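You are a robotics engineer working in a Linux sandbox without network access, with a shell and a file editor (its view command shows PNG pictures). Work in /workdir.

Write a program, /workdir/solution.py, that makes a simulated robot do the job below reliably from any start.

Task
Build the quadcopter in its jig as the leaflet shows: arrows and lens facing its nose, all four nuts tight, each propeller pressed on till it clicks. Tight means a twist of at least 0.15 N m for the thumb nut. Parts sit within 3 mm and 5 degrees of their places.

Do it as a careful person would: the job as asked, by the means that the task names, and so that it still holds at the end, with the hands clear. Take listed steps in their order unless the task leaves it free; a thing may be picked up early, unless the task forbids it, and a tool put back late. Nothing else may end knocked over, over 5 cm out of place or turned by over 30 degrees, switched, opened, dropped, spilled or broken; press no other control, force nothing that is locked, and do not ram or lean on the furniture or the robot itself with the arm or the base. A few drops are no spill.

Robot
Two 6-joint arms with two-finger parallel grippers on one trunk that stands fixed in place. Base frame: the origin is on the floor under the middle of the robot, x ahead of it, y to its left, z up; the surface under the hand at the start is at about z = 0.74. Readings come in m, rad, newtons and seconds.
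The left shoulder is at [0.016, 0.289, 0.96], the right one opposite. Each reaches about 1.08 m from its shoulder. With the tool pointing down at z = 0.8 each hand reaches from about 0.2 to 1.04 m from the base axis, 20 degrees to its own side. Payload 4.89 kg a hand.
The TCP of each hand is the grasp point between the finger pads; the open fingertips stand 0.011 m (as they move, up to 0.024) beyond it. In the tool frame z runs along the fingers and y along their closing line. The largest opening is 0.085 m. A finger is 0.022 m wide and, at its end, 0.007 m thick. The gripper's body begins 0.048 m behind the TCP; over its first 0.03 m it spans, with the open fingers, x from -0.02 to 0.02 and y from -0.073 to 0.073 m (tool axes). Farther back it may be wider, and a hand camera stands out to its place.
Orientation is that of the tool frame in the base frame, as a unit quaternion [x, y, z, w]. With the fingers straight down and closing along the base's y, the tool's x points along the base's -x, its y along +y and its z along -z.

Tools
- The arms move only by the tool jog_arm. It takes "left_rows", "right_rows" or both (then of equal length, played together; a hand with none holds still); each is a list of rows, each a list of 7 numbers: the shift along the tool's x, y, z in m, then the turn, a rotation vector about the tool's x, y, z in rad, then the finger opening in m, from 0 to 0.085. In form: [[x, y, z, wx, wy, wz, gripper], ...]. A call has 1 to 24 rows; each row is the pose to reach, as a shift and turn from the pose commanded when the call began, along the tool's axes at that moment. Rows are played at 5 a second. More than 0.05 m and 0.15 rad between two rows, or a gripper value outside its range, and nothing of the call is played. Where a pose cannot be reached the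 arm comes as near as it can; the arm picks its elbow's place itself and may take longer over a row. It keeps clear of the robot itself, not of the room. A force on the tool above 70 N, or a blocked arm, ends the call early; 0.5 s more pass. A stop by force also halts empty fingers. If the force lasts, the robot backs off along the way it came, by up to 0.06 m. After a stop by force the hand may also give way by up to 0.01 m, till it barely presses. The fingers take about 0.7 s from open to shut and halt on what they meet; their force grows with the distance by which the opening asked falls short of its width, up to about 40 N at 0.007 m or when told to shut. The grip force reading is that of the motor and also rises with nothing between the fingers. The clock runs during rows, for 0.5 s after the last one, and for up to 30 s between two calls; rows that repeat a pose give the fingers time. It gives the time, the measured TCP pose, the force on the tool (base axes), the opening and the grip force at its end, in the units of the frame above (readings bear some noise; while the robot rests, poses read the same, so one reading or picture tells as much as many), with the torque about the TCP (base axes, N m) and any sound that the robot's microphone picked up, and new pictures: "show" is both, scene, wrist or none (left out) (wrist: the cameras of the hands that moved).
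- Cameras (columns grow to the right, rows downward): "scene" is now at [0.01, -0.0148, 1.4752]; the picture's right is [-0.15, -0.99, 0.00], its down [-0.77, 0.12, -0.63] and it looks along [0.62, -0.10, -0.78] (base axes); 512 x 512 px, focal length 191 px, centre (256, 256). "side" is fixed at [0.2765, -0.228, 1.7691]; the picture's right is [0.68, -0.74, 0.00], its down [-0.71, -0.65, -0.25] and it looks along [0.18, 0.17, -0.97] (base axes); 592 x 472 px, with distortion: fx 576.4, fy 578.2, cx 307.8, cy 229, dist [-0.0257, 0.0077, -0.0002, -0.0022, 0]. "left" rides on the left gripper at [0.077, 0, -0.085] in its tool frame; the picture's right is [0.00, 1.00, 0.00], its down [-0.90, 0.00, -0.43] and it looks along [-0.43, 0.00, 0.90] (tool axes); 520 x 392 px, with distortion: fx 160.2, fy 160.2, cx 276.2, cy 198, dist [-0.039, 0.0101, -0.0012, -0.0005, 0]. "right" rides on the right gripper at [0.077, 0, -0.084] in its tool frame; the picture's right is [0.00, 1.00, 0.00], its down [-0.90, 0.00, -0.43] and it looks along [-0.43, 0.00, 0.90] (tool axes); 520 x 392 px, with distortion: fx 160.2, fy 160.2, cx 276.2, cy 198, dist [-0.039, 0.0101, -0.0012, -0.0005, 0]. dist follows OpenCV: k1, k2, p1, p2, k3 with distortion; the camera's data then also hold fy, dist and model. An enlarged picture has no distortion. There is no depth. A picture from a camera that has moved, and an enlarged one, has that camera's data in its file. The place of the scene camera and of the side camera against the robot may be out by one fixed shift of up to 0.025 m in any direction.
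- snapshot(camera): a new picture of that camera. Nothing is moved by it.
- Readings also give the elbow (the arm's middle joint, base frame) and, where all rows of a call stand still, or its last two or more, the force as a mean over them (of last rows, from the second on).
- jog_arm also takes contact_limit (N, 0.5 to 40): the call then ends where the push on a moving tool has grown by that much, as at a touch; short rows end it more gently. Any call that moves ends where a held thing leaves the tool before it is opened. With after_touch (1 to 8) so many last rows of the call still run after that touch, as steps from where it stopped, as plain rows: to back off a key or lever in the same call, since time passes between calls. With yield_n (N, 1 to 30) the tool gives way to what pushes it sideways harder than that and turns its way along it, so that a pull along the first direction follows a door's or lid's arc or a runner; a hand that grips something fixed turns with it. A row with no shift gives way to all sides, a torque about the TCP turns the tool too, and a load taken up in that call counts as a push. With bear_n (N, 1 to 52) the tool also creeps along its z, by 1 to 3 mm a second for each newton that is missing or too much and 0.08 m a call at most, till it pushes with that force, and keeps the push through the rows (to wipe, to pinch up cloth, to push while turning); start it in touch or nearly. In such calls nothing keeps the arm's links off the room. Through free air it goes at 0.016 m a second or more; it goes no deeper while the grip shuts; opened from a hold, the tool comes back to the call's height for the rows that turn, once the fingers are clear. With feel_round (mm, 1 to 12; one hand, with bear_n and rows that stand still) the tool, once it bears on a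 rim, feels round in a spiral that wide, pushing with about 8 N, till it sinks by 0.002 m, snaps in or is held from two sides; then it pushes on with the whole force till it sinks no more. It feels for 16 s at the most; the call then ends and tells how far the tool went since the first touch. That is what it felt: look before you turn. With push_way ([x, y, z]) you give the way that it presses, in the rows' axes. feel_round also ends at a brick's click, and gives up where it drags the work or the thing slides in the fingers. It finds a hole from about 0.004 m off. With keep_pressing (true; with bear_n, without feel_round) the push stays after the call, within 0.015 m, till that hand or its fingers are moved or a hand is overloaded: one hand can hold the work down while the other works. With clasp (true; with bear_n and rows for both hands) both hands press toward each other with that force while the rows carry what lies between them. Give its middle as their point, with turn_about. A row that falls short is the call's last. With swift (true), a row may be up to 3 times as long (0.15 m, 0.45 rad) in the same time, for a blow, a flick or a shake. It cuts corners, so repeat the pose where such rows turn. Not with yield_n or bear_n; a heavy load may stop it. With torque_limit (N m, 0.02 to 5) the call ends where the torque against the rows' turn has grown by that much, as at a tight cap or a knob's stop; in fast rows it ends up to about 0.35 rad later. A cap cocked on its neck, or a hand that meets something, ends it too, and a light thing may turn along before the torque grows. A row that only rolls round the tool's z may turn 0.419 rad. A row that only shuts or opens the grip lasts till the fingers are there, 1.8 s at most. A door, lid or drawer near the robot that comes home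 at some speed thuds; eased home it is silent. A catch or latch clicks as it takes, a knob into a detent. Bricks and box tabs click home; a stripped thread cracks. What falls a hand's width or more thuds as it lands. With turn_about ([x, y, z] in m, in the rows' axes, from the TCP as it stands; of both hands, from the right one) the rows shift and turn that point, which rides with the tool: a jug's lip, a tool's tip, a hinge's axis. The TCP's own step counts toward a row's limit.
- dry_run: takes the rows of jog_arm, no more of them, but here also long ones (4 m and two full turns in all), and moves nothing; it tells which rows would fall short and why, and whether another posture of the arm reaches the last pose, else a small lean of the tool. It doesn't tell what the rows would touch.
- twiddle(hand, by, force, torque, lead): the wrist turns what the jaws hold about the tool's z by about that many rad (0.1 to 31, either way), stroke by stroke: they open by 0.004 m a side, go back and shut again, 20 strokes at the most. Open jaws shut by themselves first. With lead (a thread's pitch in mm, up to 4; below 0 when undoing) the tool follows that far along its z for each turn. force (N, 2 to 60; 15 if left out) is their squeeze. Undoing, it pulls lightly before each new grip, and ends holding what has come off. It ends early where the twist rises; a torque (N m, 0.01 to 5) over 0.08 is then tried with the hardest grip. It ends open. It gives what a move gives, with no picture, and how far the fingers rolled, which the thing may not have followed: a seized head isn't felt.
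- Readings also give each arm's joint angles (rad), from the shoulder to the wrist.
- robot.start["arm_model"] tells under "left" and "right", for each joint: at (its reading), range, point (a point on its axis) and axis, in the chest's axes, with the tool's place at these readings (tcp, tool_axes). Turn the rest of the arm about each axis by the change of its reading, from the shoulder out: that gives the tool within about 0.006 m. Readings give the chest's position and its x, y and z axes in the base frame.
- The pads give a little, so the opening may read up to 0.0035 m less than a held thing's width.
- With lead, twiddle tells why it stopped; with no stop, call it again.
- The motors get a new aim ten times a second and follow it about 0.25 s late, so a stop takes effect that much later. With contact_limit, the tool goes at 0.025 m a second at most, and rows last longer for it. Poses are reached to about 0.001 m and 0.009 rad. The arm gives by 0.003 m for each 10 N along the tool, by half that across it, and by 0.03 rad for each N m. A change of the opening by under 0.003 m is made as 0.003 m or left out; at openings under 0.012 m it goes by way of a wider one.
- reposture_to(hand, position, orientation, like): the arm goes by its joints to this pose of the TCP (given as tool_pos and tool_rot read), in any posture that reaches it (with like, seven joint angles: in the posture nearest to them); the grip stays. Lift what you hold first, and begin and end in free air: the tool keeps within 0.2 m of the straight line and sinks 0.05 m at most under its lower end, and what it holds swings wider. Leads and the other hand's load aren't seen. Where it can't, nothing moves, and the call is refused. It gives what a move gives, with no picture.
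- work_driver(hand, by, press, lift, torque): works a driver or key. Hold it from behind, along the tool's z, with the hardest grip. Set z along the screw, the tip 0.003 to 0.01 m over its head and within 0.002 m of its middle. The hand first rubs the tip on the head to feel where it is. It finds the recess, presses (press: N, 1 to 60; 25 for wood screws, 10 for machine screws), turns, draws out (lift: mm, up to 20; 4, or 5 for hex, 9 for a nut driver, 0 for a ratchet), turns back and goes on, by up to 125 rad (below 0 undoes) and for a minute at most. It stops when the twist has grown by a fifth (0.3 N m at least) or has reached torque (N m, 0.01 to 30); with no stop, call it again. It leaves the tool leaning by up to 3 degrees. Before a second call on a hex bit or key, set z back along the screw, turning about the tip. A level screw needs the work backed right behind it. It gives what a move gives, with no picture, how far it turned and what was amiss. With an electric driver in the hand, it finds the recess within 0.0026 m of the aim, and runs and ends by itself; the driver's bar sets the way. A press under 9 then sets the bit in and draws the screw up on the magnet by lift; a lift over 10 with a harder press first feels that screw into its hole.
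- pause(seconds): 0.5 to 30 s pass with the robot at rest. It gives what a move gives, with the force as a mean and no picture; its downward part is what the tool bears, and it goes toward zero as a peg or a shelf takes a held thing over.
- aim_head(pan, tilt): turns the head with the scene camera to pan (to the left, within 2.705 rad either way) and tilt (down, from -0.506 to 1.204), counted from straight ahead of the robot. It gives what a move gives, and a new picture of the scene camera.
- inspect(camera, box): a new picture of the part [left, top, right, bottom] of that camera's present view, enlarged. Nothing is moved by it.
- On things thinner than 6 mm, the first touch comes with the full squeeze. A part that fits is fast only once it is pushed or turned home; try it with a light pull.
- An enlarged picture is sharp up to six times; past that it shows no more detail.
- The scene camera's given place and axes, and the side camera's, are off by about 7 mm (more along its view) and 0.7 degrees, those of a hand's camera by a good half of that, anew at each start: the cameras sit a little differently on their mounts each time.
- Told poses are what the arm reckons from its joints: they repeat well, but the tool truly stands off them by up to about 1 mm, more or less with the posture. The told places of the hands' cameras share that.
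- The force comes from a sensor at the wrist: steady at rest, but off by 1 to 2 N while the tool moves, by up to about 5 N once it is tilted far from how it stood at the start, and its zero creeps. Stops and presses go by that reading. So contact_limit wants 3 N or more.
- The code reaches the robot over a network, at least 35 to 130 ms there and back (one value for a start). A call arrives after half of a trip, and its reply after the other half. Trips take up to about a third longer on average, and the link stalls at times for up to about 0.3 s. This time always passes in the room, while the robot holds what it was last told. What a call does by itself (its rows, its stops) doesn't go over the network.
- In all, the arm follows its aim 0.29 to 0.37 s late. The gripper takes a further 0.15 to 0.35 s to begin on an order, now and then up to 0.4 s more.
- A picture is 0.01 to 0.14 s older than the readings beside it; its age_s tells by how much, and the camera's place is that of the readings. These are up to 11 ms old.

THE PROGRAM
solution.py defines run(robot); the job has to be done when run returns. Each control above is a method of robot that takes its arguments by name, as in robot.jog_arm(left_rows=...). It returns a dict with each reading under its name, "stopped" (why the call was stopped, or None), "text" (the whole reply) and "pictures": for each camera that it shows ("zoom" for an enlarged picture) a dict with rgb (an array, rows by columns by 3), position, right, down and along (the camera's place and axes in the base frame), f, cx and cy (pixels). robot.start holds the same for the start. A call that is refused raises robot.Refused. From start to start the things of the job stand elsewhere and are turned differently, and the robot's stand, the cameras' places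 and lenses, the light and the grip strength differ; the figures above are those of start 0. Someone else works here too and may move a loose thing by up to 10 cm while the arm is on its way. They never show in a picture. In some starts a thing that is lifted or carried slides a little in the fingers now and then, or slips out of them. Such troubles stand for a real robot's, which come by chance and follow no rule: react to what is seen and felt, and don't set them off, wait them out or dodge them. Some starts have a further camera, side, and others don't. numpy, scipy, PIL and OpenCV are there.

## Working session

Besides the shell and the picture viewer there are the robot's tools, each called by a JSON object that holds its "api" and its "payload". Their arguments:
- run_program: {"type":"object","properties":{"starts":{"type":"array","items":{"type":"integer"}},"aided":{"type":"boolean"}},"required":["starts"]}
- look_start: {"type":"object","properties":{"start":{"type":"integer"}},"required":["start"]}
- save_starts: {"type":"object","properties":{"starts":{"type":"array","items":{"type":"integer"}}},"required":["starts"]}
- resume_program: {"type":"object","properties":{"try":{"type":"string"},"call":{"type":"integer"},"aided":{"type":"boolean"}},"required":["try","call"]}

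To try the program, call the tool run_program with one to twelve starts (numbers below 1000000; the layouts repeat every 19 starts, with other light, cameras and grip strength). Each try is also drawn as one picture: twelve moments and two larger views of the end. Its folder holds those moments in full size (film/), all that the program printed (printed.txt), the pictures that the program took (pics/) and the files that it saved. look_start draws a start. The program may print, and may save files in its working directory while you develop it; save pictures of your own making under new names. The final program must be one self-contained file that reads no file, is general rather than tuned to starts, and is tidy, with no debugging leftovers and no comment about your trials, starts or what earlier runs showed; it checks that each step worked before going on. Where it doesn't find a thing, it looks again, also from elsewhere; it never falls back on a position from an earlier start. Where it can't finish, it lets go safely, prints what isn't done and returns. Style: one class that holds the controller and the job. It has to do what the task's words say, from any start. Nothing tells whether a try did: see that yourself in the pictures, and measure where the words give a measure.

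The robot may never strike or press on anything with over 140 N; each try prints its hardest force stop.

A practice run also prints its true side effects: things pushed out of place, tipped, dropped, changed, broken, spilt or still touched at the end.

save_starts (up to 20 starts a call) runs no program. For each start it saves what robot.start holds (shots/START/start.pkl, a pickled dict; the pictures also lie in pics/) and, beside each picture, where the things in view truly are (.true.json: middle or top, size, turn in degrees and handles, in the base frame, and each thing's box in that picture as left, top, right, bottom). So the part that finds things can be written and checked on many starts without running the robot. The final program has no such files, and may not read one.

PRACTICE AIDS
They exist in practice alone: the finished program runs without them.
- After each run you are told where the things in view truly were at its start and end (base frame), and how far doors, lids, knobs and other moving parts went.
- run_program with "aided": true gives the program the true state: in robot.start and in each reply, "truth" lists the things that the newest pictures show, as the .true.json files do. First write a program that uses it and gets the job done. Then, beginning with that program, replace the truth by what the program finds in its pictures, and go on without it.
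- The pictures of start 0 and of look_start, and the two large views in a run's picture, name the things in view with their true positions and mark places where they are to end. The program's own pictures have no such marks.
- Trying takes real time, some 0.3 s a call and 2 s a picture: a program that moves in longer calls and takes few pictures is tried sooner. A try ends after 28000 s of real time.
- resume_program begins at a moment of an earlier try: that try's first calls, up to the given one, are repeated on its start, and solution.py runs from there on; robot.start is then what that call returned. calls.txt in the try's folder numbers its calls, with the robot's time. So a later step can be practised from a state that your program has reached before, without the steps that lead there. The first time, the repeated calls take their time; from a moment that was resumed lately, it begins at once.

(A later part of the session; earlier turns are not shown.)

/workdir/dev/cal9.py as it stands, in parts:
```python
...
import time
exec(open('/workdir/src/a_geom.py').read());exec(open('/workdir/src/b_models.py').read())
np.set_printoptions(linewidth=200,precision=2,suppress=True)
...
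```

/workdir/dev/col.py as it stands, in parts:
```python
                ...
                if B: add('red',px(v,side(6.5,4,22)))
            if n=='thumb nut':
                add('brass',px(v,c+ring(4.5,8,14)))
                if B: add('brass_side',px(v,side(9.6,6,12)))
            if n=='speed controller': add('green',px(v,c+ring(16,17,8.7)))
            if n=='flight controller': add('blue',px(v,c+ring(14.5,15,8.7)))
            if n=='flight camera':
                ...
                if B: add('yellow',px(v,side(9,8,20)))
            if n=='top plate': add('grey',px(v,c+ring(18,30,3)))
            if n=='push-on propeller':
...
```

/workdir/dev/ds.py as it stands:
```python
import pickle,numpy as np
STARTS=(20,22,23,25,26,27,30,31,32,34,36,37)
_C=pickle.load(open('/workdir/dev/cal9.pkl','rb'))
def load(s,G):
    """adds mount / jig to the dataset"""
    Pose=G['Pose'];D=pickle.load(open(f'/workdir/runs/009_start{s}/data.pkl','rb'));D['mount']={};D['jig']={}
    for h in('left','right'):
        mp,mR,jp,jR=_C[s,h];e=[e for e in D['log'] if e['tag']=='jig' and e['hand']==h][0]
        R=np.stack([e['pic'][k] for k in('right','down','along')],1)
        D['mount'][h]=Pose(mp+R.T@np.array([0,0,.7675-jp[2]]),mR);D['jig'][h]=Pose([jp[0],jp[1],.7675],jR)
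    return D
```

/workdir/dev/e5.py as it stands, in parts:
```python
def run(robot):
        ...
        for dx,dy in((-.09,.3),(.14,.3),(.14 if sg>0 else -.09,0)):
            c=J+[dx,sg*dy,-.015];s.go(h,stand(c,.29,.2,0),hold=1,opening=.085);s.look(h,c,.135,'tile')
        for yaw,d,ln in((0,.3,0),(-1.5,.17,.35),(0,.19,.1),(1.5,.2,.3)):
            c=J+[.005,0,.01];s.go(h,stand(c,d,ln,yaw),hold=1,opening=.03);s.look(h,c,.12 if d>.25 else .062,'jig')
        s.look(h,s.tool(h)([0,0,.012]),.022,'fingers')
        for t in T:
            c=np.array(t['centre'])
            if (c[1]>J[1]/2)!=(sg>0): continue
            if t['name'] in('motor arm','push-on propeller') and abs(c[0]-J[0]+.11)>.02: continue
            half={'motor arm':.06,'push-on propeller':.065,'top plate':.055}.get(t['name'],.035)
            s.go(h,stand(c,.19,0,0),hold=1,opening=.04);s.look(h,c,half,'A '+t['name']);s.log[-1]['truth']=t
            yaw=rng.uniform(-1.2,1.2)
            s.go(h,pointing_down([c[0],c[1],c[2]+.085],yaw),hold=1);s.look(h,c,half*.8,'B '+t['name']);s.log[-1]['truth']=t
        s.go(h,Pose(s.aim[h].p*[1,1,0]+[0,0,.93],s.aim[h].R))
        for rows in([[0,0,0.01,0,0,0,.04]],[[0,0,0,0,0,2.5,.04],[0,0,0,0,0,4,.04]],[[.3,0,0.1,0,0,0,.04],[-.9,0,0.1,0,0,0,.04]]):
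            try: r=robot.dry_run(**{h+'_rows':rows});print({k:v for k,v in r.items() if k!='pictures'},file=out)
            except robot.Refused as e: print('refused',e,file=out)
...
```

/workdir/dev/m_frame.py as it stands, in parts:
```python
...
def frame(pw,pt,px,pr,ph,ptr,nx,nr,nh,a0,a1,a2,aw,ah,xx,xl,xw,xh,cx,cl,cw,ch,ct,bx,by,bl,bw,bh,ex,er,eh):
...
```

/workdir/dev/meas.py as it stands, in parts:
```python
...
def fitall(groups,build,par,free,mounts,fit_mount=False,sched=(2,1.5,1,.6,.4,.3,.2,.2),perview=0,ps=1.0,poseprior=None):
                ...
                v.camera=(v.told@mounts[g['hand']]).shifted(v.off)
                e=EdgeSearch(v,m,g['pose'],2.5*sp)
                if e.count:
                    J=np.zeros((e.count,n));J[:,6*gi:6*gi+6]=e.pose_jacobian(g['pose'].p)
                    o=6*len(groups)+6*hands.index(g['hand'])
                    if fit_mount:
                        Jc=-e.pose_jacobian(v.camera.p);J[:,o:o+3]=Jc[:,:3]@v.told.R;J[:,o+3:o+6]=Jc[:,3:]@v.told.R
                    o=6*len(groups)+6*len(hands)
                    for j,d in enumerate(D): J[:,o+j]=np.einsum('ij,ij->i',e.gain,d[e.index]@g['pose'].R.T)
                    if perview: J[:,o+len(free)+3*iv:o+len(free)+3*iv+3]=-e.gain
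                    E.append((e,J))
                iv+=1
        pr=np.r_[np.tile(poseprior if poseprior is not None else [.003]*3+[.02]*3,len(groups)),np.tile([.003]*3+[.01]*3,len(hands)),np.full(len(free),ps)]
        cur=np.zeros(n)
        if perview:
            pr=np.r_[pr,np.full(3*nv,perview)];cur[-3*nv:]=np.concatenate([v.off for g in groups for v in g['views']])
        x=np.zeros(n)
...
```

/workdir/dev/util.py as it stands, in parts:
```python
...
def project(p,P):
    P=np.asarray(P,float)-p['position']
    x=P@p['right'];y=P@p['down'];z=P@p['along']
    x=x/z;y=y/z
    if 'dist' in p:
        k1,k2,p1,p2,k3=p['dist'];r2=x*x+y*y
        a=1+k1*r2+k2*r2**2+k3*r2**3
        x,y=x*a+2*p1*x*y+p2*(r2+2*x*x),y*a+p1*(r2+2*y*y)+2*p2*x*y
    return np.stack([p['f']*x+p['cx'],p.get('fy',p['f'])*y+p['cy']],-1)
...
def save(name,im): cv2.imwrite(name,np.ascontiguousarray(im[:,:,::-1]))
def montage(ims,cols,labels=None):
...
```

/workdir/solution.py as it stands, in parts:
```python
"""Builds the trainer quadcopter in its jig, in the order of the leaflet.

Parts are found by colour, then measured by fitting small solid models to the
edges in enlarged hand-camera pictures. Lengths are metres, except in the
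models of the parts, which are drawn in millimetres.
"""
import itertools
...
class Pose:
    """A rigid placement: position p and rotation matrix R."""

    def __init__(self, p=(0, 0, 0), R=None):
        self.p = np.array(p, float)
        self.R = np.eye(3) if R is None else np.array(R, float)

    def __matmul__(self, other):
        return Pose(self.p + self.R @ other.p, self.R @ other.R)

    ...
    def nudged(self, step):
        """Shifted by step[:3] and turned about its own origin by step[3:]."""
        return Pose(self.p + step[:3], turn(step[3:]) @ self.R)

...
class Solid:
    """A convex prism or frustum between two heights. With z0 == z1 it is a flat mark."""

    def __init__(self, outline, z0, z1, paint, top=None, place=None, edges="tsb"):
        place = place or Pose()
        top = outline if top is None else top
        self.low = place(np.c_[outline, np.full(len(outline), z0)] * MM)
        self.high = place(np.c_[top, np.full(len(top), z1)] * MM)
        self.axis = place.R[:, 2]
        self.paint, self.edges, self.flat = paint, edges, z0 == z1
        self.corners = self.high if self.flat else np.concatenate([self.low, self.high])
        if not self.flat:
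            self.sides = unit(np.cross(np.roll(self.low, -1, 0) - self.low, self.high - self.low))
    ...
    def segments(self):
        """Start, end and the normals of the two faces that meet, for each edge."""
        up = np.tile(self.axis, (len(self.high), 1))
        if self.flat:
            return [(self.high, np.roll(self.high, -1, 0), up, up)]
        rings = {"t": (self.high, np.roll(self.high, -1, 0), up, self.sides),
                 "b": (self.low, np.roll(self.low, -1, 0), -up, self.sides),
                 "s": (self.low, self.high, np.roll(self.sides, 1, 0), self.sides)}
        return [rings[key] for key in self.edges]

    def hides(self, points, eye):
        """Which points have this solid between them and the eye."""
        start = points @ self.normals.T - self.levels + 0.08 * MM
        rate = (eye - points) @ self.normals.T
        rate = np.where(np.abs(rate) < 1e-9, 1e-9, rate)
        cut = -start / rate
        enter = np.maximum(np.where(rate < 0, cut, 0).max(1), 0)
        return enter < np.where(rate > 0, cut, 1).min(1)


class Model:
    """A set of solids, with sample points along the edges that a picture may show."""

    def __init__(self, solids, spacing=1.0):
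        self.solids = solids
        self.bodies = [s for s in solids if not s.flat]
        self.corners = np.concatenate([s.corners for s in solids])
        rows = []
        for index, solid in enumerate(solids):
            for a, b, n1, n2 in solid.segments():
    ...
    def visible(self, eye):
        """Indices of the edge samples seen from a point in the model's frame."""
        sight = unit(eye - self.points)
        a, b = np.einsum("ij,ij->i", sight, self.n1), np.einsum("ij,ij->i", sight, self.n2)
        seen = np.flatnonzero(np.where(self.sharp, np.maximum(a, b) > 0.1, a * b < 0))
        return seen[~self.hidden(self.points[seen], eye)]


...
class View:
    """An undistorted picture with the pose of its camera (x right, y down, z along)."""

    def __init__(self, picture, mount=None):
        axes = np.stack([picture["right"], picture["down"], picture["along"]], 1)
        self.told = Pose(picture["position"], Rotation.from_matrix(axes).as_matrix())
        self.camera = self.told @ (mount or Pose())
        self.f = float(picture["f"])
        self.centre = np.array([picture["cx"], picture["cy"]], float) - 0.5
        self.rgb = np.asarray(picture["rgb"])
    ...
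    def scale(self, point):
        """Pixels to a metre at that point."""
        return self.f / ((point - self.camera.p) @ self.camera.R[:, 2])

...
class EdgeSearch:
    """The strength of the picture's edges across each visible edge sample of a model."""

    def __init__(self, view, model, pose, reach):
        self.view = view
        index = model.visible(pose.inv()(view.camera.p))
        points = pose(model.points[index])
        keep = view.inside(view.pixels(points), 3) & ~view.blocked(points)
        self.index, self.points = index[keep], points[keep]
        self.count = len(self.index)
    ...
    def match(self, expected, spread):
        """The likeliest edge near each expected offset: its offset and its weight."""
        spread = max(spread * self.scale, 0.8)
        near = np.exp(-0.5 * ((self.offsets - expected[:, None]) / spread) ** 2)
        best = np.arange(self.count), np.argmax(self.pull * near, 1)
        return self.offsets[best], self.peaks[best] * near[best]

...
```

View /workdir/view/m.png

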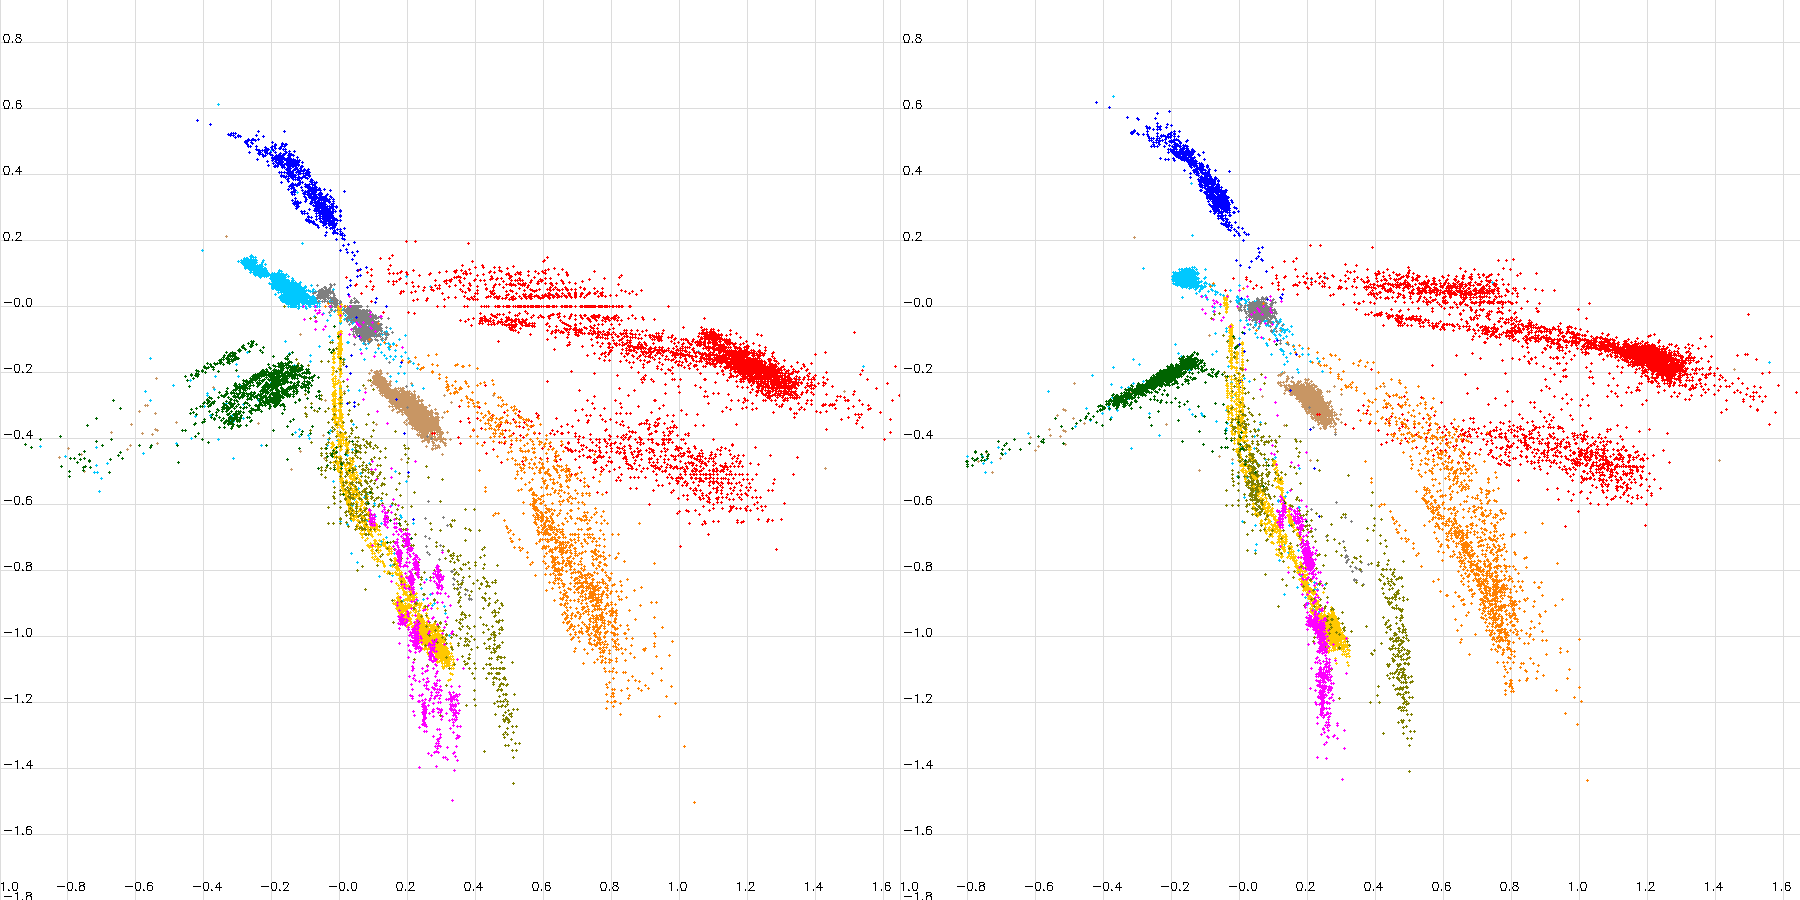

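```bash
cd /workdir; mkdir -p old; cp src/a_geom.py src/b_models.py old/; sed -i 's#/workdir/src/#/workdir/old/#g' dev/cal9.py; sed -i "s#/workdir/src#/workdir/old#" dev/meas.py; rm src/b_models.py
cat > src/a_geom.py <<'E'
"""Builds the trainer quadcopter in its jig, in the order of the leaflet.

Parts are found by colour and measured by fitting small solid models to the hand
cameras' pictures. Grasps are chosen against a height map of the bench. Lengths
are metres, except in the drawings of the parts, which are in millimetres.
"""
import itertools
from dataclasses import dataclass, field
from functools import cached_property

import cv2
import numpy as np
from scipy.spatial.transform import Rotation

MM = 1e-3
X, Y, Z = np.eye(3)
DOWN = np.diag([-1.0, 1.0, -1.0])


# ---------------------------------------------------------------- poses

def turn(vector):
    return Rotation.from_rotvec(vector).as_matrix()


def rotvec(matrix):
    return Rotation.from_matrix(matrix).as_rotvec()


def unit(vector):
    return vector / np.maximum(np.linalg.norm(vector, axis=-1, keepdims=True), 1e-12)


def angle_between(a, b):
    return float(np.arccos(np.clip(unit(a) @ unit(b), -1, 1)))


def swing(a, b):
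    """The shortest turn that takes direction a to direction b."""
    axis = np.cross(a, b)
    if np.linalg.norm(axis) < 1e-9:
        axis = np.cross(a, X if abs(a[0]) < 0.9 else Y)
    return unit(axis) * angle_between(a, b)


def wrap(angle):
    return (angle + np.pi) % (2 * np.pi) - np.pi


def around(count):
    return np.arange(count) * 2 * np.pi / count


class Pose:
    """A rigid placement: position p and rotation matrix R."""

    def __init__(self, p=(0, 0, 0), R=None):
        self.p = np.array(p, float)
        self.R = np.eye(3) if R is None else np.array(R, float)

    def __matmul__(self, other):
        return Pose(self.p + self.R @ other.p, self.R @ other.R)

    def __call__(self, points):
        return np.asarray(points, float) @ self.R.T + self.p

    def inv(self):
        return Pose(-self.R.T @ self.p, self.R.T)

    def shifted(self, shift):
        return Pose(self.p + shift, self.R)

    def backed(self, distance):
        """Drawn back along its own z."""
        return self.shifted(-distance * self.R[:, 2])

    def turned(self, vector, pivot):
        R = turn(vector)
        return Pose(pivot + R @ (self.p - pivot), R @ self.R)

    def nudged(self, step):
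        """Shifted by step[:3] and turned about its own origin by step[3:]."""
        return Pose(self.p + step[:3], turn(step[3:]) @ self.R)

    def step_to(self, other):
        return np.r_[other.p - self.p, rotvec(other.R @ self.R.T)]

    @property
    def yaw(self):
        return float(np.arctan2(self.R[1, 0], self.R[0, 0]))


def upright(p=(0, 0, 0), yaw=0.0):
    return Pose(p, turn(Z * yaw))


def pointing_down(p, yaw=0.0):
    return Pose(p, turn(Z * yaw) @ DOWN)


# ---------------------------------------------------------------- solid models

def circle(radius, x=0.0, y=0.0, sides=24):
    radius = radius * 2 / (1 + np.cos(np.pi / sides))
    return np.stack([x + radius * np.cos(around(sides)), y + radius * np.sin(around(sides))], 1)


def oblong(length, width, x=0.0, y=0.0, corner=0.0):
    points = []
    for k, (sx, sy) in enumerate([(1, 1), (-1, 1), (-1, -1), (1, -1)]):
        a = (k + np.linspace(0, 1, 4 if corner else 1)) * np.pi / 2
        points.append(np.stack([x + sx * (length / 2 - corner) + corner * np.cos(a),
                                y + sy * (width / 2 - corner) + corner * np.sin(a)], 1))
    return np.concatenate(points)


def mirrored(*half):
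    """An outline that is symmetric about x, from its points (x, half width)."""
    return np.array([(x, -y) for x, y in half] + [(x, y) for x, y in half[::-1] if y], float)


def arrow(tail, neck, tip, shaft, head):
    return mirrored((tail, shaft / 2), (neck, shaft / 2), (neck, head / 2), (tip, 0))


class Solid:
    """A convex prism or frustum between two heights. With z0 == z1 it is a flat mark.

    edges names those that are fitted to pictures: t(op), s(ides), b(ottom).
    """

    def __init__(self, outline, z0, z1, paint, top=None, place=None, edges="tsb"):
        self.outline, self.place = outline, place or Pose()
        self.low = self.place(np.c_[outline, np.full(len(outline), z0)] * MM)
        self.high = self.place(np.c_[outline if top is None else top, np.full(len(outline), z1)] * MM)
        self.axis = self.place.R[:, 2]
        self.paint, self.edges, self.flat = paint, edges, z0 == z1
        self.corners = self.high if self.flat else np.concatenate([self.low, self.high])
        if not self.flat:
            self.sides = unit(np.cross(np.roll(self.low, -1, 0) - self.low, self.high - self.low))
            self.normals = np.concatenate([self.sides, [self.axis, -self.axis]])
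            self.levels = np.einsum("ij,ij->i", self.normals, np.concatenate([self.low, self.high[:1], self.low[:1]]))

    def segments(self):
        """Start, end and the normals of the two faces that meet, for each edge."""
        up = np.tile(self.axis, (len(self.high), 1))
        if self.flat:
            return [(self.high, np.roll(self.high, -1, 0), up, up)]
        rings = {"t": (self.high, np.roll(self.high, -1, 0), up, self.sides),
                 "b": (self.low, np.roll(self.low, -1, 0), -up, self.sides),
                 "s": (self.low, self.high, np.roll(self.sides, 1, 0), self.sides)}
        return [rings[key] for key in self.edges]

    def triangles(self):
        low, high = self.low, self.high
        low2, high2 = np.roll(low, -1, 0), np.roll(high, -1, 0)
        floor, roof = (np.broadcast_to(ring.mean(0), ring.shape) for ring in (low, high))
        faces = [(roof, high, high2), (floor, low2, low), (low, low2, high), (high, low2, high2)]
        return np.concatenate([np.stack(face, 1) for face in faces])

    def covers(self, points):
        """Which points lie on this flat mark."""
        local = self.place.inv()(points) / MM
        near = np.abs((points - self.high[0]) @ self.axis) < 0.4 * MM
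        outline = self.outline.astype(np.float32)
        return near & np.array([cv2.pointPolygonTest(outline, (x, y), False) > 0 for x, y in local[:, :2]])

    def hides(self, points, eye):
        """Which points have this solid between them and the eye."""
        start = points @ self.normals.T - self.levels + 0.08 * MM
        rate = (eye - points) @ self.normals.T
        rate = np.where(np.abs(rate) < 1e-9, 1e-9, rate)
        cut = -start / rate
        enter = np.maximum(np.where(rate < 0, cut, 0).max(1), 0)
        return enter < np.where(rate > 0, cut, 1).min(1)


class Model:
    """A set of solids, with sample points along the edges that a picture may show."""

    def __init__(self, solids, spacing=1.0):
        self.solids = solids
        self.bodies = [s for s in solids if not s.flat]
        self.corners = np.concatenate([s.corners for s in solids])
        self.centre = (self.corners.min(0) + self.corners.max(0)) / 2
        self.radius = np.linalg.norm(self.corners - self.centre, axis=1).max()
        rows = []
        for solid in solids:
            for a, b, n1, n2 in solid.segments():
                counts = np.maximum(1, np.round(np.linalg.norm(b - a, axis=1) / (spacing * MM))).astype(int)
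                edge = np.repeat(np.arange(len(a)), counts)
                along = np.concatenate([(np.arange(n) + 0.5) / n for n in counts])[:, None]
                sharp = (np.einsum("ij,ij->i", n1, n2) < 0.75) | solid.flat
                rows.append((a[edge] + along * (b - a)[edge], unit(b - a)[edge], n1[edge], n2[edge], sharp[edge]))
        self.points, self.tangents, self.n1, self.n2, self.sharp = (np.concatenate(c) for c in zip(*rows))

    def hidden(self, points, eye):
        covered = np.zeros(len(points), bool)
        for solid in self.bodies:
            covered |= solid.hides(points, eye)
        return covered

    def visible(self, eye):
        """Indices of the edge samples seen from a point in the model's frame."""
        sight = unit(eye - self.points)
        a, b = np.einsum("ij,ij->i", sight, self.n1), np.einsum("ij,ij->i", sight, self.n2)
        seen = np.flatnonzero(np.where(self.sharp, np.maximum(a, b) > 0.1, a * b < 0))
        return seen[~self.hidden(self.points[seen], eye)]

    def scatter(self, count):
        """Evenly spread points of the surface, with normals, paints and the area that each stands for."""
        faces = [solid.triangles() for solid in self.bodies]
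        paints = np.repeat([solid.paint for solid in self.bodies], [len(f) for f in faces]).astype(object)
        a, b, c = np.concatenate(faces).transpose(1, 0, 2)
        normals = np.cross(b - a, c - a)
        total = np.cumsum(np.linalg.norm(normals, axis=1)) / 2
        k = np.arange(count)
        face = np.searchsorted(total, (k + 0.5) / count * total[-1])
        u, v = np.sqrt(k * 0.7548777 % 1)[:, None], (k * 0.5698403 % 1)[:, None]
        points = a[face] * (1 - u) + u * (b[face] * (1 - v) + c[face] * v)
        paints = paints[face]
        for mark in self.solids:
            if mark.flat:
                paints[mark.covers(points)] = mark.paint
        return points, unit(normals[face]), paints, total[-1] / count

    @cached_property
    def skin(self):
        return Skin(self)


class Skin:
    """Painted points of a model's surface, and which of them show from each direction."""

    def __init__(self, model):
        points, normals, paints, self.area = model.scatter(900)
        k = np.arange(100) + 0.5
        rise = 1 - k / 50
        self.directions = np.c_[np.sqrt(1 - rise ** 2)[:, None] * np.c_[np.cos(2.4 * k), np.sin(2.4 * k)], rise]
        outside = points + 0.2 * MM * normals
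        facing = self.directions @ normals.T > 0
        shows = ~np.array([model.hidden(outside, model.centre + d) for d in self.directions])
        keep = (shows & facing).sum(0) > 8
        self.shows = (shows | ~facing)[:, keep]
        self.points, self.normals = (points[keep] - model.centre).astype(np.float32), normals[keep].astype(np.float32)
        self.paints, self.paint = np.unique(paints[keep].astype(str), return_inverse=True)


E
cat > src/b_vision.py <<'E'
# ---------------------------------------------------------------- colours

MAT, WOOD, GREY, RED, ORANGE, YELLOW, LIME, GREEN, BLUE, WHITE, BLACK, KNOWN = range(12)
MAT_CHROMA = np.array([-0.16, 0.08])

# From glare to shade each colour follows a trail in the plane (log R/G, log B/G).
TRAILS = [(MAT, 0.05, [(-0.15, 0.08), (-0.24, 0.11)]),
          (WOOD, 0.06, [(0.17, -0.23), (0.31, -0.40)]),
          (GREY, 0.05, [(0.02, 0.0), (0.08, -0.05)]),
          (RED, 0.07, [(0.35, 0.05), (0.8, 0.0), (1.3, -0.2), (1.7, -0.3), (1.1, -0.5), (0.85, -0.38)]),
          (ORANGE, 0.06, [(0.48, -0.35), (0.68, -0.7), (0.8, -1.1), (0.9, -1.7)]),
          (YELLOW, 0.06, [(0.0, -0.25), (0.04, -0.55), (0.26, -1.0), (0.25, -1.7), (0.5, -1.3), (0.43, -0.85)]),
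          (LIME, 0.07, [(-0.18, -0.45), (-0.45, -1.0), (-0.6, -1.7)]),
          (GREEN, 0.06, [(-0.13, -0.17), (-0.4, -0.29), (-1.2, -0.6)]),
          (BLUE, 0.06, [(-0.03, 0.27), (-0.3, 0.55), (-0.9, 0.9)])]

# How much a pixel's colour speaks for a paint. Any other colour counts -1.
PAINTS = {"red": {RED: 1, ORANGE: 0.3, BLACK: 0},
          "brass": {YELLOW: 1, WHITE: 0.8, ORANGE: 0, LIME: 0, GREEN: 0, BLACK: 0},
          "yellow": {YELLOW: 1, WHITE: 0.3, GREY: -0.5},
          "green": {GREEN: 1, LIME: 0.7, YELLOW: 0.3, BLACK: 0.3, WHITE: -0.5},
          "blue": {BLUE: 1, YELLOW: 0.3, BLACK: 0.3, WHITE: -0.5},
          "lime": {LIME: 1, GREEN: 0.3, WHITE: 0},
          "orange": {ORANGE: 1, RED: 0.5, WHITE: 0},
          "amber": {YELLOW: 3, ORANGE: 3, WOOD: 2},
          "pale": {WHITE: 3, WOOD: 2, ORANGE: 1, GREY: 0.5},
          "white": {WHITE: 2, GREY: 1.5},
          "grey": {GREY: 1, BLACK: 1, WHITE: 0.3},
          "steel": {GREY: 1, WHITE: 1, BLACK: 1, ORANGE: 1, WOOD: 0, MAT: -0.3},
          "hole": {BLACK: 1.5, GREY: 0.5, MAT: 0.5, WOOD: 0.5, RED: 0.5, ORANGE: 0, YELLOW: 0, GREEN: 0, BLUE: 0},
          "leg": {BLUE: 0.5, BLACK: 0.3, GREY: 0, MAT: -0.2}}
EVIDENCE = {paint: np.array([votes.get(colour, -1) for colour in range(KNOWN)] + [0], np.float32)
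            for paint, votes in PAINTS.items()}


def colour_table():
    grid = np.stack(np.meshgrid(*[np.arange(-200, 200) / 100] * 2, indexing="ij"), -1)
    distances = []
    for _, width, trail in TRAILS:
        gaps = []
        for a, b in itertools.pairwise(np.array(trail)):
            along = np.clip((grid - a) @ (b - a) / ((b - a) @ (b - a)), 0, 1)
            gaps.append(np.linalg.norm(grid - a - along[..., None] * (b - a), axis=-1))
        distances.append(np.min(gaps, 0) / width)
    return np.array([colour for colour, _, _ in TRAILS], np.uint8)[np.argmin(distances, 0)]


COLOUR_TABLE = colour_table()


def chroma(rgb):
    logs = np.log(cv2.GaussianBlur(np.asarray(rgb, np.float32), (0, 0), 1.0) + 6)
    return logs[..., ::2] - logs[..., 1:2]


def disc(radius):
    size = 2 * max(1, int(round(radius))) + 1
    return cv2.getStructuringElement(cv2.MORPH_ELLIPSE, (size, size))


def sample(image, pixels):
    pixels = pixels.astype(np.float32)
    return cv2.remap(image, pixels[..., 0], pixels[..., 1], cv2.INTER_LINEAR, borderMode=cv2.BORDER_REPLICATE)


# ---------------------------------------------------------------- pictures

class View:
    """An undistorted picture with the pose of its camera (x right, y down, z along)."""

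    def __init__(self, picture, mount=None, cast=(0, 0)):
        axes = np.stack([picture["right"], picture["down"], picture["along"]], 1)
        self.told = Pose(picture["position"], Rotation.from_matrix(axes).as_matrix())
        self.camera = self.told @ (mount or Pose())
        self.f = float(picture["f"])
        self.centre = np.array([picture["cx"], picture["cy"]], float) - 0.5
        self.rgb = np.asarray(picture["rgb"])
        self.size = np.array(self.rgb.shape[1::-1])
        self.tone = cv2.GaussianBlur(np.sqrt(self.rgb.astype(np.float32) / 255), (0, 0), 0.9)
        self.cast = np.asarray(cast)
        self.blockers = []

    @cached_property
    def colours(self):
        cell = np.clip((chroma(self.rgb) - self.cast) * 100 + 200.5, 0, 399).astype(int)
        colours = COLOUR_TABLE[cell[..., 0], cell[..., 1]]
        light = 255 * self.tone ** 2
        colours[light.min(2) > 205] = WHITE
        colours[light.max(2) < 32] = BLACK
        return colours

    def pixels(self, points):
        local = (np.asarray(points) - self.camera.p) @ self.camera.R
        return self.f * local[..., :2] / np.maximum(local[..., 2:], 1e-3) + self.centre

    def rays(self, pixels):
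        flat = (np.asarray(pixels, float) - self.centre) / self.f
        return unit(np.concatenate([flat, np.ones_like(flat[..., :1])], -1) @ self.camera.R.T)

    def on_level(self, pixels, height):
        rays = self.rays(pixels)
        return self.camera.p + rays * ((height - self.camera.p[2]) / rays[..., 2:])

    def scale(self, point):
        """Pixels to a metre at that point."""
        return self.f / max((point - self.camera.p) @ self.camera.R[:, 2], 0.05)

    def inside(self, pixels, margin=0):
        return np.all((pixels >= margin) & (pixels <= self.size - 1 - margin), -1)

    def blocked(self, points):
        covered = np.zeros(len(points), bool)
        for model, pose in self.blockers:
            back = pose.inv()
            covered |= model.hidden(back(points), back(self.camera.p))
        return covered

    def silhouette(self, solids, pose, margin=0.0):
        mask = np.zeros(self.size[::-1], np.uint8)
        for solid in solids:
            corners = np.clip(self.pixels(pose(solid.corners)), -5000, 5000)
            cv2.fillConvexPoly(mask, cv2.convexHull(np.round(corners).astype(np.int32)), 1)
        if margin:
            mask = cv2.dilate(mask, disc(margin * self.scale(pose.p)))
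        return mask > 0

    def explain(self, model, pose, margin=1.5 * MM):
        """Takes the pixels that show a known thing out of the search for others."""
        for paint in {solid.paint for solid in model.solids}:
            mask = self.silhouette([s for s in model.solids if s.paint == paint], pose, margin)
            agrees = EVIDENCE[paint] > -1
            agrees[[MAT, WOOD, GREY, BLACK]] = False, False, True, True
            self.colours[mask & agrees[self.colours]] = KNOWN

    def blobs(self, colours, height):
        """Middle and area of each patch of these colours, taken to lie at that height."""
        scale = self.scale(self.on_level(self.size / 2, height))
        mask = cv2.morphologyEx(np.isin(self.colours, colours).astype(np.uint8), cv2.MORPH_OPEN, disc(MM * scale))
        _, _, stats, middles = cv2.connectedComponentsWithStats(cv2.morphologyEx(mask, cv2.MORPH_CLOSE, disc(MM * scale)))
        places = self.on_level(middles[1:], height)
        return [(p, area / self.scale(p) ** 2) for p, area in zip(places, stats[1:, cv2.CC_STAT_AREA])]


# ---------------------------------------------------------------- fitting by colour

class ColourMatch:
    """Rates many poses of a model at once by the picture's colours under its surface."""

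    def __init__(self, view, model):
        self.view, self.skin = view, model.skin
        maps = [cv2.GaussianBlur(EVIDENCE[paint][view.colours], (0, 0), 1.5) for paint in self.skin.paints]
        self.maps = np.pad(maps, [(0, 0), (1, 1), (1, 1)])

    def __call__(self, centres, turns):
        """For each pose, the area that agrees less the area that does not, and the whole area shown."""
        skin, view = self.skin, self.view
        toward = unit(np.einsum("hji,hj->hi", turns, view.camera.p - centres)).astype(np.float32)
        weights = np.maximum(toward @ skin.normals.T, 0) * skin.shows[np.argmax(toward @ skin.directions.T, 1)]
        local = (view.camera.R.T @ turns).astype(np.float32) @ skin.points.T
        local += ((centres - view.camera.p) @ view.camera.R)[..., None].astype(np.float32)
        zoom = np.float32(view.f) / local[:, 2]
        u, v = (np.clip(local[:, k] * zoom + np.float32(view.centre[k] + 1.5), 0, view.size[k] + 1).astype(np.int32)
                for k in (0, 1))
        return skin.area * (weights * self.maps[skin.paint, v, u]).sum(1), skin.area * weights.sum(1)


def search_poses(model, views, guess, turns, floor=None, axial=False):
    """Evolves poses round a guess of the model's middle. Returns the best distinct ones.

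    With floor (a height) the model is kept resting on it, as one picture gives no depth.
    """
    matches = [ColourMatch(view, model) for view in views]
    random = np.random.default_rng(0)
    offsets = (model.corners - model.centre)[::3].T
    eye = views[0].camera.p
    centres = np.tile(guess, (len(turns), 1))
    reach = max(4 * MM, model.radius / 5)
    for keep, brood, share in [(40, 16, 1.0), (24, 24, 0.7), (12, 40, 0.45), (8, 48, 0.3), (6, 48, 0.18),
                               (5, 48, 0.1), (5, 48, 0.05), (4, 1, 0.0)]:
        if floor is not None:
            heights = floor - (turns[:, 2] @ offsets).min(1)
            centres = eye + (centres - eye) * ((heights - eye[2]) / (centres[:, 2] - eye[2]))[:, None]
        scores = sum(match(centres, turns)[0] for match in matches)
        best = []
        while len(best) < keep and np.isfinite(scores.max()):
            best.append(np.argmax(scores))
            products = (turns * turns[best[-1]]).sum(1)
            scores[(products[:, 2] if axial else (products.sum(1) - 1) / 2) > 0.9] = -np.inf
        steps = share * random.normal(size=(len(best), brood, 6)) * random.integers(0, 2, (len(best), brood, 6))
        steps[:, 0] = 0
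        steps = steps.reshape(-1, 6)
        centres = np.repeat(centres[best], brood, 0) + reach * steps[:, :3]
        turns = turn(0.25 * steps[:, 3:]) @ np.repeat(turns[best], brood, 0)
    return [Pose(centre - R @ model.centre, R) for centre, R in zip(centres, turns)]


def colour_fit(model, pose, views):
    """The share of the model's outline that has its colours, less that of its surroundings."""
    shares = []
    paint = EVIDENCE[model.solids[0].paint]
    for view in views:
        agreed, shown = ColourMatch(view, model)(pose(model.centre)[None], pose.R[None])
        ring = view.silhouette(model.bodies, pose, 4 * MM) & ~view.silhouette(model.bodies, pose, 1.5 * MM)
        shares.append(agreed[0] / shown[0] - np.sum(paint[view.colours[ring]] >= 1) / max(ring.sum(), 1))
    return float(np.mean(shares))


# ---------------------------------------------------------------- fitting by edges

class EdgeSearch:
    """The strength of the picture's edges across each visible edge sample of a model."""

    def __init__(self, view, model, pose, spread):
        index = model.visible(pose.inv()(view.camera.p))
        points = pose(model.points[index])
        keep = view.inside(view.pixels(points), 3) & ~view.blocked(points)
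        index, self.points = index[keep], points[keep]
        self.count = len(index)
        if not self.count:
            return
        pixels = view.pixels(self.points)
        along = unit(view.pixels(self.points + 1e-4 * model.tangents[index] @ pose.R.T) - pixels)
        across = along[:, ::-1] * [1, -1]
        self.gain = np.stack([np.einsum("ij,ij->i", view.pixels(self.points + 1e-5 * e) - pixels, across)
                              for e in (X, Y, Z)], 1) / 1e-5
        self.spread = max(spread * view.scale(pose.p), 0.8)
        half = int(np.ceil(2.5 * self.spread)) + 3
        steps = np.arange(-half, half + 1)
        line = pixels[:, None] + steps[None, :, None] * across[:, None]
        profile = sum(sample(view.tone, line + k * along[:, None]) for k in (-1.5, 0, 1.5)) / 3
        slope = np.linalg.norm(profile[:, 2:] - profile[:, :-2], axis=2)
        before, here, after = slope[:, :-2], slope[:, 1:-1], slope[:, 2:]
        bulge = np.maximum(2 * here - before - after, 1e-6)
        self.offsets = steps[2:-2] + np.clip((after - before) / (2 * bulge), -0.5, 0.5)
        noise = max(0.012, 1.5 * float(np.median(slope)))
        self.peaks = np.where((here >= before) & (here > after), here ** 2 / (here ** 2 + (2 * noise) ** 2), 0)
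        self.pull = self.peaks * np.sqrt(here)

    def match(self, expected):
        """The likeliest edge near each expected offset: its offset and its weight."""
        near = np.exp(-0.5 * ((self.offsets - expected[:, None]) / self.spread) ** 2)
        best = np.arange(self.count), np.argmax(self.pull * near, 1)
        return self.offsets[best], self.peaks[best] * near[best]

    def jacobian(self, origin):
        return np.c_[self.gain, np.cross(self.points - origin, self.gain)]


def solve_edges(terms, stiffness, away):
    """The step that lays (search, jacobian) pairs on their edges, and the share of edges met."""
    step = np.zeros(len(away))
    for _ in range(4):
        A, b, met = stiffness.copy(), -stiffness @ away, 0.0
        for search, J in terms:
            offset, weight = search.match(J @ step)
            A += J.T @ (J * weight[:, None]) / 4
            b += J.T @ (offset * weight) / 4
            met += weight.sum()
        step = np.linalg.solve(A, b)
    return step, met / max(1, sum(search.count for search, _ in terms))


def leeway(shift, twist, axes=np.eye(3)):
    """The stiffness of a prior pose, from its leeway along and about three axes."""
    info = np.zeros((6, 6))
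    info[:3, :3] = axes @ np.diag(1 / (np.ones(3) * shift) ** 2) @ axes.T
    info[3:, 3:] = axes @ np.diag(1 / (np.ones(3) * twist) ** 2) @ axes.T
    return info


def fit_edges(model, prior, views, spreads, stiffness, start=None):
    """Slides a model onto the pictures' edges, looking ever less far (mm) for them."""
    pose, support = start or prior, 0.0
    for spread in spreads:
        searches = [EdgeSearch(view, model, pose, spread * MM) for view in views]
        step, support = solve_edges([(s, s.jacobian(pose.p)) for s in searches if s.count],
                                    stiffness, prior.step_to(pose))
        pose = pose.nudged(step)
    return pose, support


def fit_mount(model, pose, views):
    """Finds how a hand camera sits on its mount from pictures of one level thing."""
    mount, support = Pose(), 0.0
    stiffness = np.diag(1 / np.array([0.01] * 3 + [0.002, 0.002, 0.05] + [0.004] * 3 + [0.008] * 3) ** 2)
    for spread in (6, 5, 4, 3, 2, 1.5, 1, 0.6, 0.4, 0.3, 0.2):
        terms = []
        for view in views:
            view.camera = view.told @ mount
            search = EdgeSearch(view, model, pose, spread * MM)
            if search.count:
                moved = -search.jacobian(view.camera.p)
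                terms.append((search, np.c_[search.jacobian(pose.p), moved[:, :3] @ view.told.R,
                                            moved[:, 3:] @ view.told.R]))
        away = np.r_[0, 0, 0, np.cross(Z, pose.R[:, 2]), Pose().step_to(mount)]
        step, support = solve_edges(terms, stiffness, away)
        pose, mount = pose.nudged(step[:6]), mount.nudged(step[6:])
    return mount, pose, support


E
cat > src/c_kit.py <<'E'
# ---------------------------------------------------------------- the kit

CORNERS = [(1, 1), (1, -1), (-1, -1), (-1, 1)]
OVERTURNED = Pose(R=turn(X * np.pi))
MAT_BELOW_FRAME, MAT_THICKNESS = 13.5 * MM, 14 * MM


def frame_model():
    solids = [Solid(oblong(91.9, 91.9, corner=3), -3, 0, "grey", edges="t"),
              Solid(arrow(25.4, 32.9, 40.7, 5, 13.3), 0, 0, "white"),
              Solid(oblong(14.7, 15.7, -42, corner=0.8), 0, 7.6, "amber", edges="t"),
              Solid(oblong(22.2, 30, 55.05), 0, 8, "grey", edges="t"),
              Solid(oblong(18.6, 26.4, 55.05), 8, 8, "grey")]
    for quarter in (upright(yaw=yaw) for yaw in around(4)):
        solids += [Solid(circle(2.5, 27, 27, 16), 0, 42.3, "steel", place=quarter, edges="s"),
                   Solid(circle(1.5, 27, 27, 16), 43.3, 43.3, "steel", place=quarter),
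                   Solid(circle(1.5, 15.25, 15.25, 12), 0, 21, "steel", place=quarter, edges="s"),
                   Solid(circle(11, 91.95, 91.95), -13.5, -0.2, "grey", place=quarter, edges="t")]
        solids += [Solid(oblong(3.8, 9.9, 48.4, y), -13.5, -0.6, "grey", place=quarter, edges="t") for y in (24, -24)]
    return Model(solids, 1.5)


def arm_model():
    return Model([Solid(oblong(88, 16, 36, corner=1.5), 0, 6, "grey", edges="tb"),
                  Solid(circle(3.1, sides=16), 6, 6, "hole"),
                  Solid(circle(15, 91.7), 0, 6, "grey", edges="sb"),
                  Solid(circle(12, 91.7), 6, 11.3, "steel", edges=""),
                  Solid(circle(14, 91.7), 11.3, 23.6, "steel"),
                  Solid(circle(14, 91.7), 23.6, 25.6, "steel", top=circle(11.9, 91.7), edges=""),
                  Solid(circle(2.5, 91.7, 0, 16), 25.6, 32, "steel", edges="sb"),
                  Solid(circle(1.5, 91.7, 0, 12), 33, 33, "steel"),
                  Solid(oblong(9, 16.3, 49.8), 0, 7.8, "white", edges="t")], 1.5)


def board_model(width, block, height, paint):
    k = block / 22
    solids = [Solid(oblong(width, width, corner=2.5), 7.1, 8.7, paint),
              Solid(oblong(block - 0.4, block - 0.4, corner=0.5), 8.7, height, paint, edges="t"),
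              Solid(arrow(-8.95 * k, -0.1, 8.95 * k, 5.85 * k, 15.3 * k), height, height, "white")]
    for sx, sy in CORNERS:
        solids += [Solid(circle(1.9, 15.25 * sx, 15.25 * sy, 12), 8.7, 8.7, "hole"),
                   Solid(circle(3.2, 15.25 * sx, 15.25 * sy, 12), 0, 7.1, "leg", edges="sb")]
    return Model(solids)


def camera_model():
    forward = Pose([0, 0, 17 * MM], turn(Y * np.pi / 2))
    return Model([Solid(oblong(17.8, 23.7, corner=1), 0.2, 25.8, "yellow"),
                  Solid(circle(7), 8.9, 17.9, "grey", top=circle(6.5), place=forward)])


def sleeve_model():
    return Model([Solid(circle(6.5), 0.2, 24.8, "red"), Solid(circle(2.9), 24.8, 24.8, "hole"),
                  Solid(circle(2.9), -0.2, -0.2, "hole", place=OVERTURNED)])


def plate_model():
    return Model([Solid(oblong(72, 72, corner=6), 0, 3.1, "grey", edges="t"),
                  Solid(oblong(17.85, 17.85, corner=1), 3.1, 11, "pale", edges="tb"),
                  Solid(oblong(12.9, 12.9), 11, 11, "pale")]
                 + [Solid(circle(2.9, 27 * sx, 27 * sy, 16), 3.1, 3.1, "hole") for sx, sy in CORNERS])


def nut_model():
    return Model([Solid(circle(9.6), 4, 14, "brass"), Solid(circle(6.4), 0, 4, "brass", edges="sb"),
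                  Solid(circle(2.75), 14, 14, "hole"), Solid(circle(2.75), 0, 0, "hole", place=OVERTURNED)])


def propeller_model(paint):
    blade = mirrored((7, 3.2), (27, 7.2), (55, 5.8), (75, 2.4))
    return Model([Solid(circle(7.5), 0, 13, paint, edges="sb"),
                  Solid(circle(7.5), 13, 16, paint, top=circle(6), edges="ts"),
                  Solid(circle(2.5), 0, 0, "hole", place=OVERTURNED)]
                 + [Solid(blade, 6.5, 9.5, paint, place=upright(yaw=yaw), edges="") for yaw in around(2)])


@dataclass
class Grip:
    """Two opposite faces that the pads can take: in mm, in the part's frame."""
    axis: np.ndarray
    width: float
    low: tuple
    high: tuple
    floor: float = -np.inf

    @property
    def patch(self):
        """Points midway between the faces, spread over the box from low to high."""
        return np.unique(list(itertools.product(*np.linspace(self.low, self.high, 5).T)), axis=0) * MM


@dataclass(eq=False)
class Kind:
    """A sort of part and how it is handled."""
    name: str
    model: Model
    colours: tuple      # by which it is first spotted
    grips: list         # the first serves for fitting it
    tips: list          # where the fingertips may stand for fitting, best first (mm)
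    headings: int       # how many ways round the hand may hold it for fitting
    symmetry: int       # how many ways round it may sit; 0 for any
    rests: list = field(default_factory=lambda: [(Z, 0), (-Z, 2)])  # sides it may have up, and the turns left to do

    @cached_property
    def first_turns(self):
        """Orientations from which a search starts: each way of resting, and a spread of others."""
        yaws = around(24 if self.model.radius < 0.04 else 48)
        resting = [turn(Z * yaw) @ turn(swing(up, Z)) for up, _ in self.rests for yaw in yaws]
        return np.concatenate([resting, Rotation.random(500, 0).as_matrix()])

    @cached_property
    def area(self):
        """The area of its outline from above."""
        skin = self.model.skin
        return skin.area * np.sum(np.maximum(skin.normals[:, 2], 0) * skin.shows[0])


def board(name, width, block, height, paint, colour):
    half = block / 2
    grips = [Grip(Y, block, (-half, 0, 9), (half, 0, height), 9.5), Grip(X, block, (0, -half, 9), (0, half, height), 9.5)]
    return Kind(name, board_model(width, block, height, paint), (colour,), grips, [(0, 0, 10)], 4, 1)


def propeller(name, paint, colour):
    return Kind(name, propeller_model(paint), (colour,), [Grip(Y, 15, (0, 0, 0), (0, 0, 13))], [(0, 0, 2)], 2, 2,
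                [(Z, 0), (Y, 1), (-Y, 1), (-Z, 2)])


FRAME = Kind("frame", frame_model(), (GREY, WHITE, BLACK), [], [], 0, 1, [(Z, 0)])
ARM = Kind("motor arm", arm_model(), (GREY, WHITE, BLACK), [Grip(Y, 16, (22, 0, 0), (44, 0, 6))],
           [(33, 0, -1), (33, 0, 1.2), (22, 0, 1.2)], 2, 1, [(Z, 0), (Y, 1), (-Y, 1), (-Z, 2)])
ESC = board("speed controller", 41, 22, 15, "green", GREEN)
CONTROLLER = board("flight controller", 38, 20, 17, "blue", BLUE)
CAMERA = Kind("camera", camera_model(), (YELLOW,),
              [Grip(Y, 24, (-8, 0, 1), (8, 0, 25)), Grip(X, 27, (4.5, -5, 12), (4.5, 5, 22)),
               Grip(Z, 26, (-8, -11, 13), (8, 11, 13))],
              [(0, 0, 12)], 2, 1, [(Z, 0), (X, 1), (-X, 1), (Y, 1), (-Y, 1), (-Z, 2)])
SLEEVE = Kind("sleeve", sleeve_model(), (RED,), [Grip(Y, 13, (0, 0, 1), (0, 0, 24))],
              [(0, 0, 14), (0, 0, 17)], 24, 0, [(Z, 0), (X, 1), (-X, 1)])
PLATE = Kind("top plate", plate_model(), (GREY, WHITE, BLACK),
             [Grip(Y, 18, (-9, 0, 3.5), (9, 0, 11), 4), Grip(X, 18, (0, -9, 3.5), (0, 9, 11), 4)], [(0, 0, 4.4)], 4, 4)
NUT = Kind("thumb nut", nut_model(), (YELLOW, WHITE), [Grip(Y, 19.4, (0, 0, 4.5), (0, 0, 13.5))],
           [(0, 0, 4.5)], 24, 0, [(Z, 0), (X, 1), (-X, 1), (-Z, 2)])
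GREEN_PROPELLER = propeller("green propeller", "lime", LIME)
ORANGE_PROPELLER = propeller("orange propeller", "orange", ORANGE)
PROPELLERS = (GREEN_PROPELLER, ORANGE_PROPELLER)


@dataclass(eq=False)
class Part:
    kind: Kind
    pose: Pose
    quality: float = 1.0

    @property
    def middle(self):
        return self.pose(self.kind.model.centre)


def locate(kind, views, guess, floor=None):
    """The part of that kind that best explains the pictures round a guess of its middle."""
    model, found = kind.model, []
    for pose in search_poses(model, views, guess, kind.first_turns, floor, axial=not kind.symmetry):
        if found and colour_fit(model, pose, views) < found[0][0] - 0.3:
            continue
        depth = 0.002 if floor is None else 0.0005
        pose, support = fit_edges(model, pose, views, (1.5, 1, 0.6, 0.4), leeway([0.002, 0.002, depth], 0.08))
        up = max((up for up, _ in kind.rests), key=lambda up: pose.R[2] @ up)
        if kind.symmetry == 0 and abs(pose.R[2, 2]) < 0.7:
            up = unit(pose.R[2] * [1, 1, 0])
        if angle_between(pose.R @ up, Z) < 0.09:
            pose = pose.turned(swing(pose.R @ up, Z), pose(model.centre))
            pose, support = fit_edges(model, pose, views, (0.6, 0.4), leeway([0.002, 0.002, depth], [0.002, 0.002, 0.03]))
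        found.append((colour_fit(model, pose, views), support, pose))
    colour, support, pose = max(found, key=lambda entry: entry[0] + 2 * entry[1])
    if kind is SLEEVE and pose.R[2, 2] < 0:
        pose = pose.turned(pose.R[:, 0] * np.pi, pose(model.centre))
    part = Part(kind, pose, colour + support)
    part.detail = (colour, support, sorted(round(c + 2 * s, 2) for c, s, _ in found)[::-1])
    return part


E
cat > dev/lib.py <<'E'
import sys,time,glob;sys.path.insert(0,'/workdir/dev')
import pickle,numpy as np,cv2
from util import save,montage
for _f in sorted(glob.glob('/workdir/src/*.py')): exec(compile(open(_f).read(),_f,'exec'))
np.set_printoptions(linewidth=200,precision=2,suppress=True)
import ds
PAL=np.array([(90,140,170),(200,170,120),(128,128,128),(255,0,0),(255,128,0),(255,255,0),(128,255,0),(0,120,40),(0,0,255),(255,255,255),(0,0,0),(255,0,255)],np.uint8)
def dsload(s):
    D=ds.load(s,globals());D['cast']={}
    for h in('left','right'):
        e=[e for e in D['log'] if e['tag']=='jig' and e['hand']==h][0]
        D['cast'][h]=np.median(chroma(e['pic']['rgb']).reshape(-1,2),0)-MAT_CHROMA
    D['view']=lambda e:View(e['pic'],D['mount'][e['hand']],D['cast'][e['hand']])
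    return D
def overlay(v,items,gam=.8,flip=True):
    im=(255*(v.rgb/255.)**gam).astype(np.uint8).copy()
    for model,pose in items:
        idx=model.visible(pose.inv()(v.camera.p))
        for p in np.clip(v.pixels(pose(model.points[idx])),-999,999): cv2.circle(im,(int(round(p[0]*16)),int(round(p[1]*16))),14,(255,0,255),-1,cv2.LINE_AA,4)
    return im[::-1,::-1].copy() if flip else im
def small(im,k): return cv2.resize(im,None,fx=k,fy=k,interpolation=cv2.INTER_AREA)
E
cat > dev/t_col.py <<'E'
from lib import *
ims=[]
for s,ks in((32,(0,2,5)),(36,(0,3,5)),(25,(1,2,3)),(27,(0,2,3))):
    D=dsload(s);T=[e for e in D['log'] if e['tag']=='tile']
    for k in ks:
        v=D['view'](T[k]);ims+= [small(v.rgb[::-1,::-1],.6),small(PAL[v.colours][::-1,::-1],.6)]
save('/workdir/view/m.png',montage(ims,6))
E
cd dev; python t_col.py
```

```text
(no output)
```

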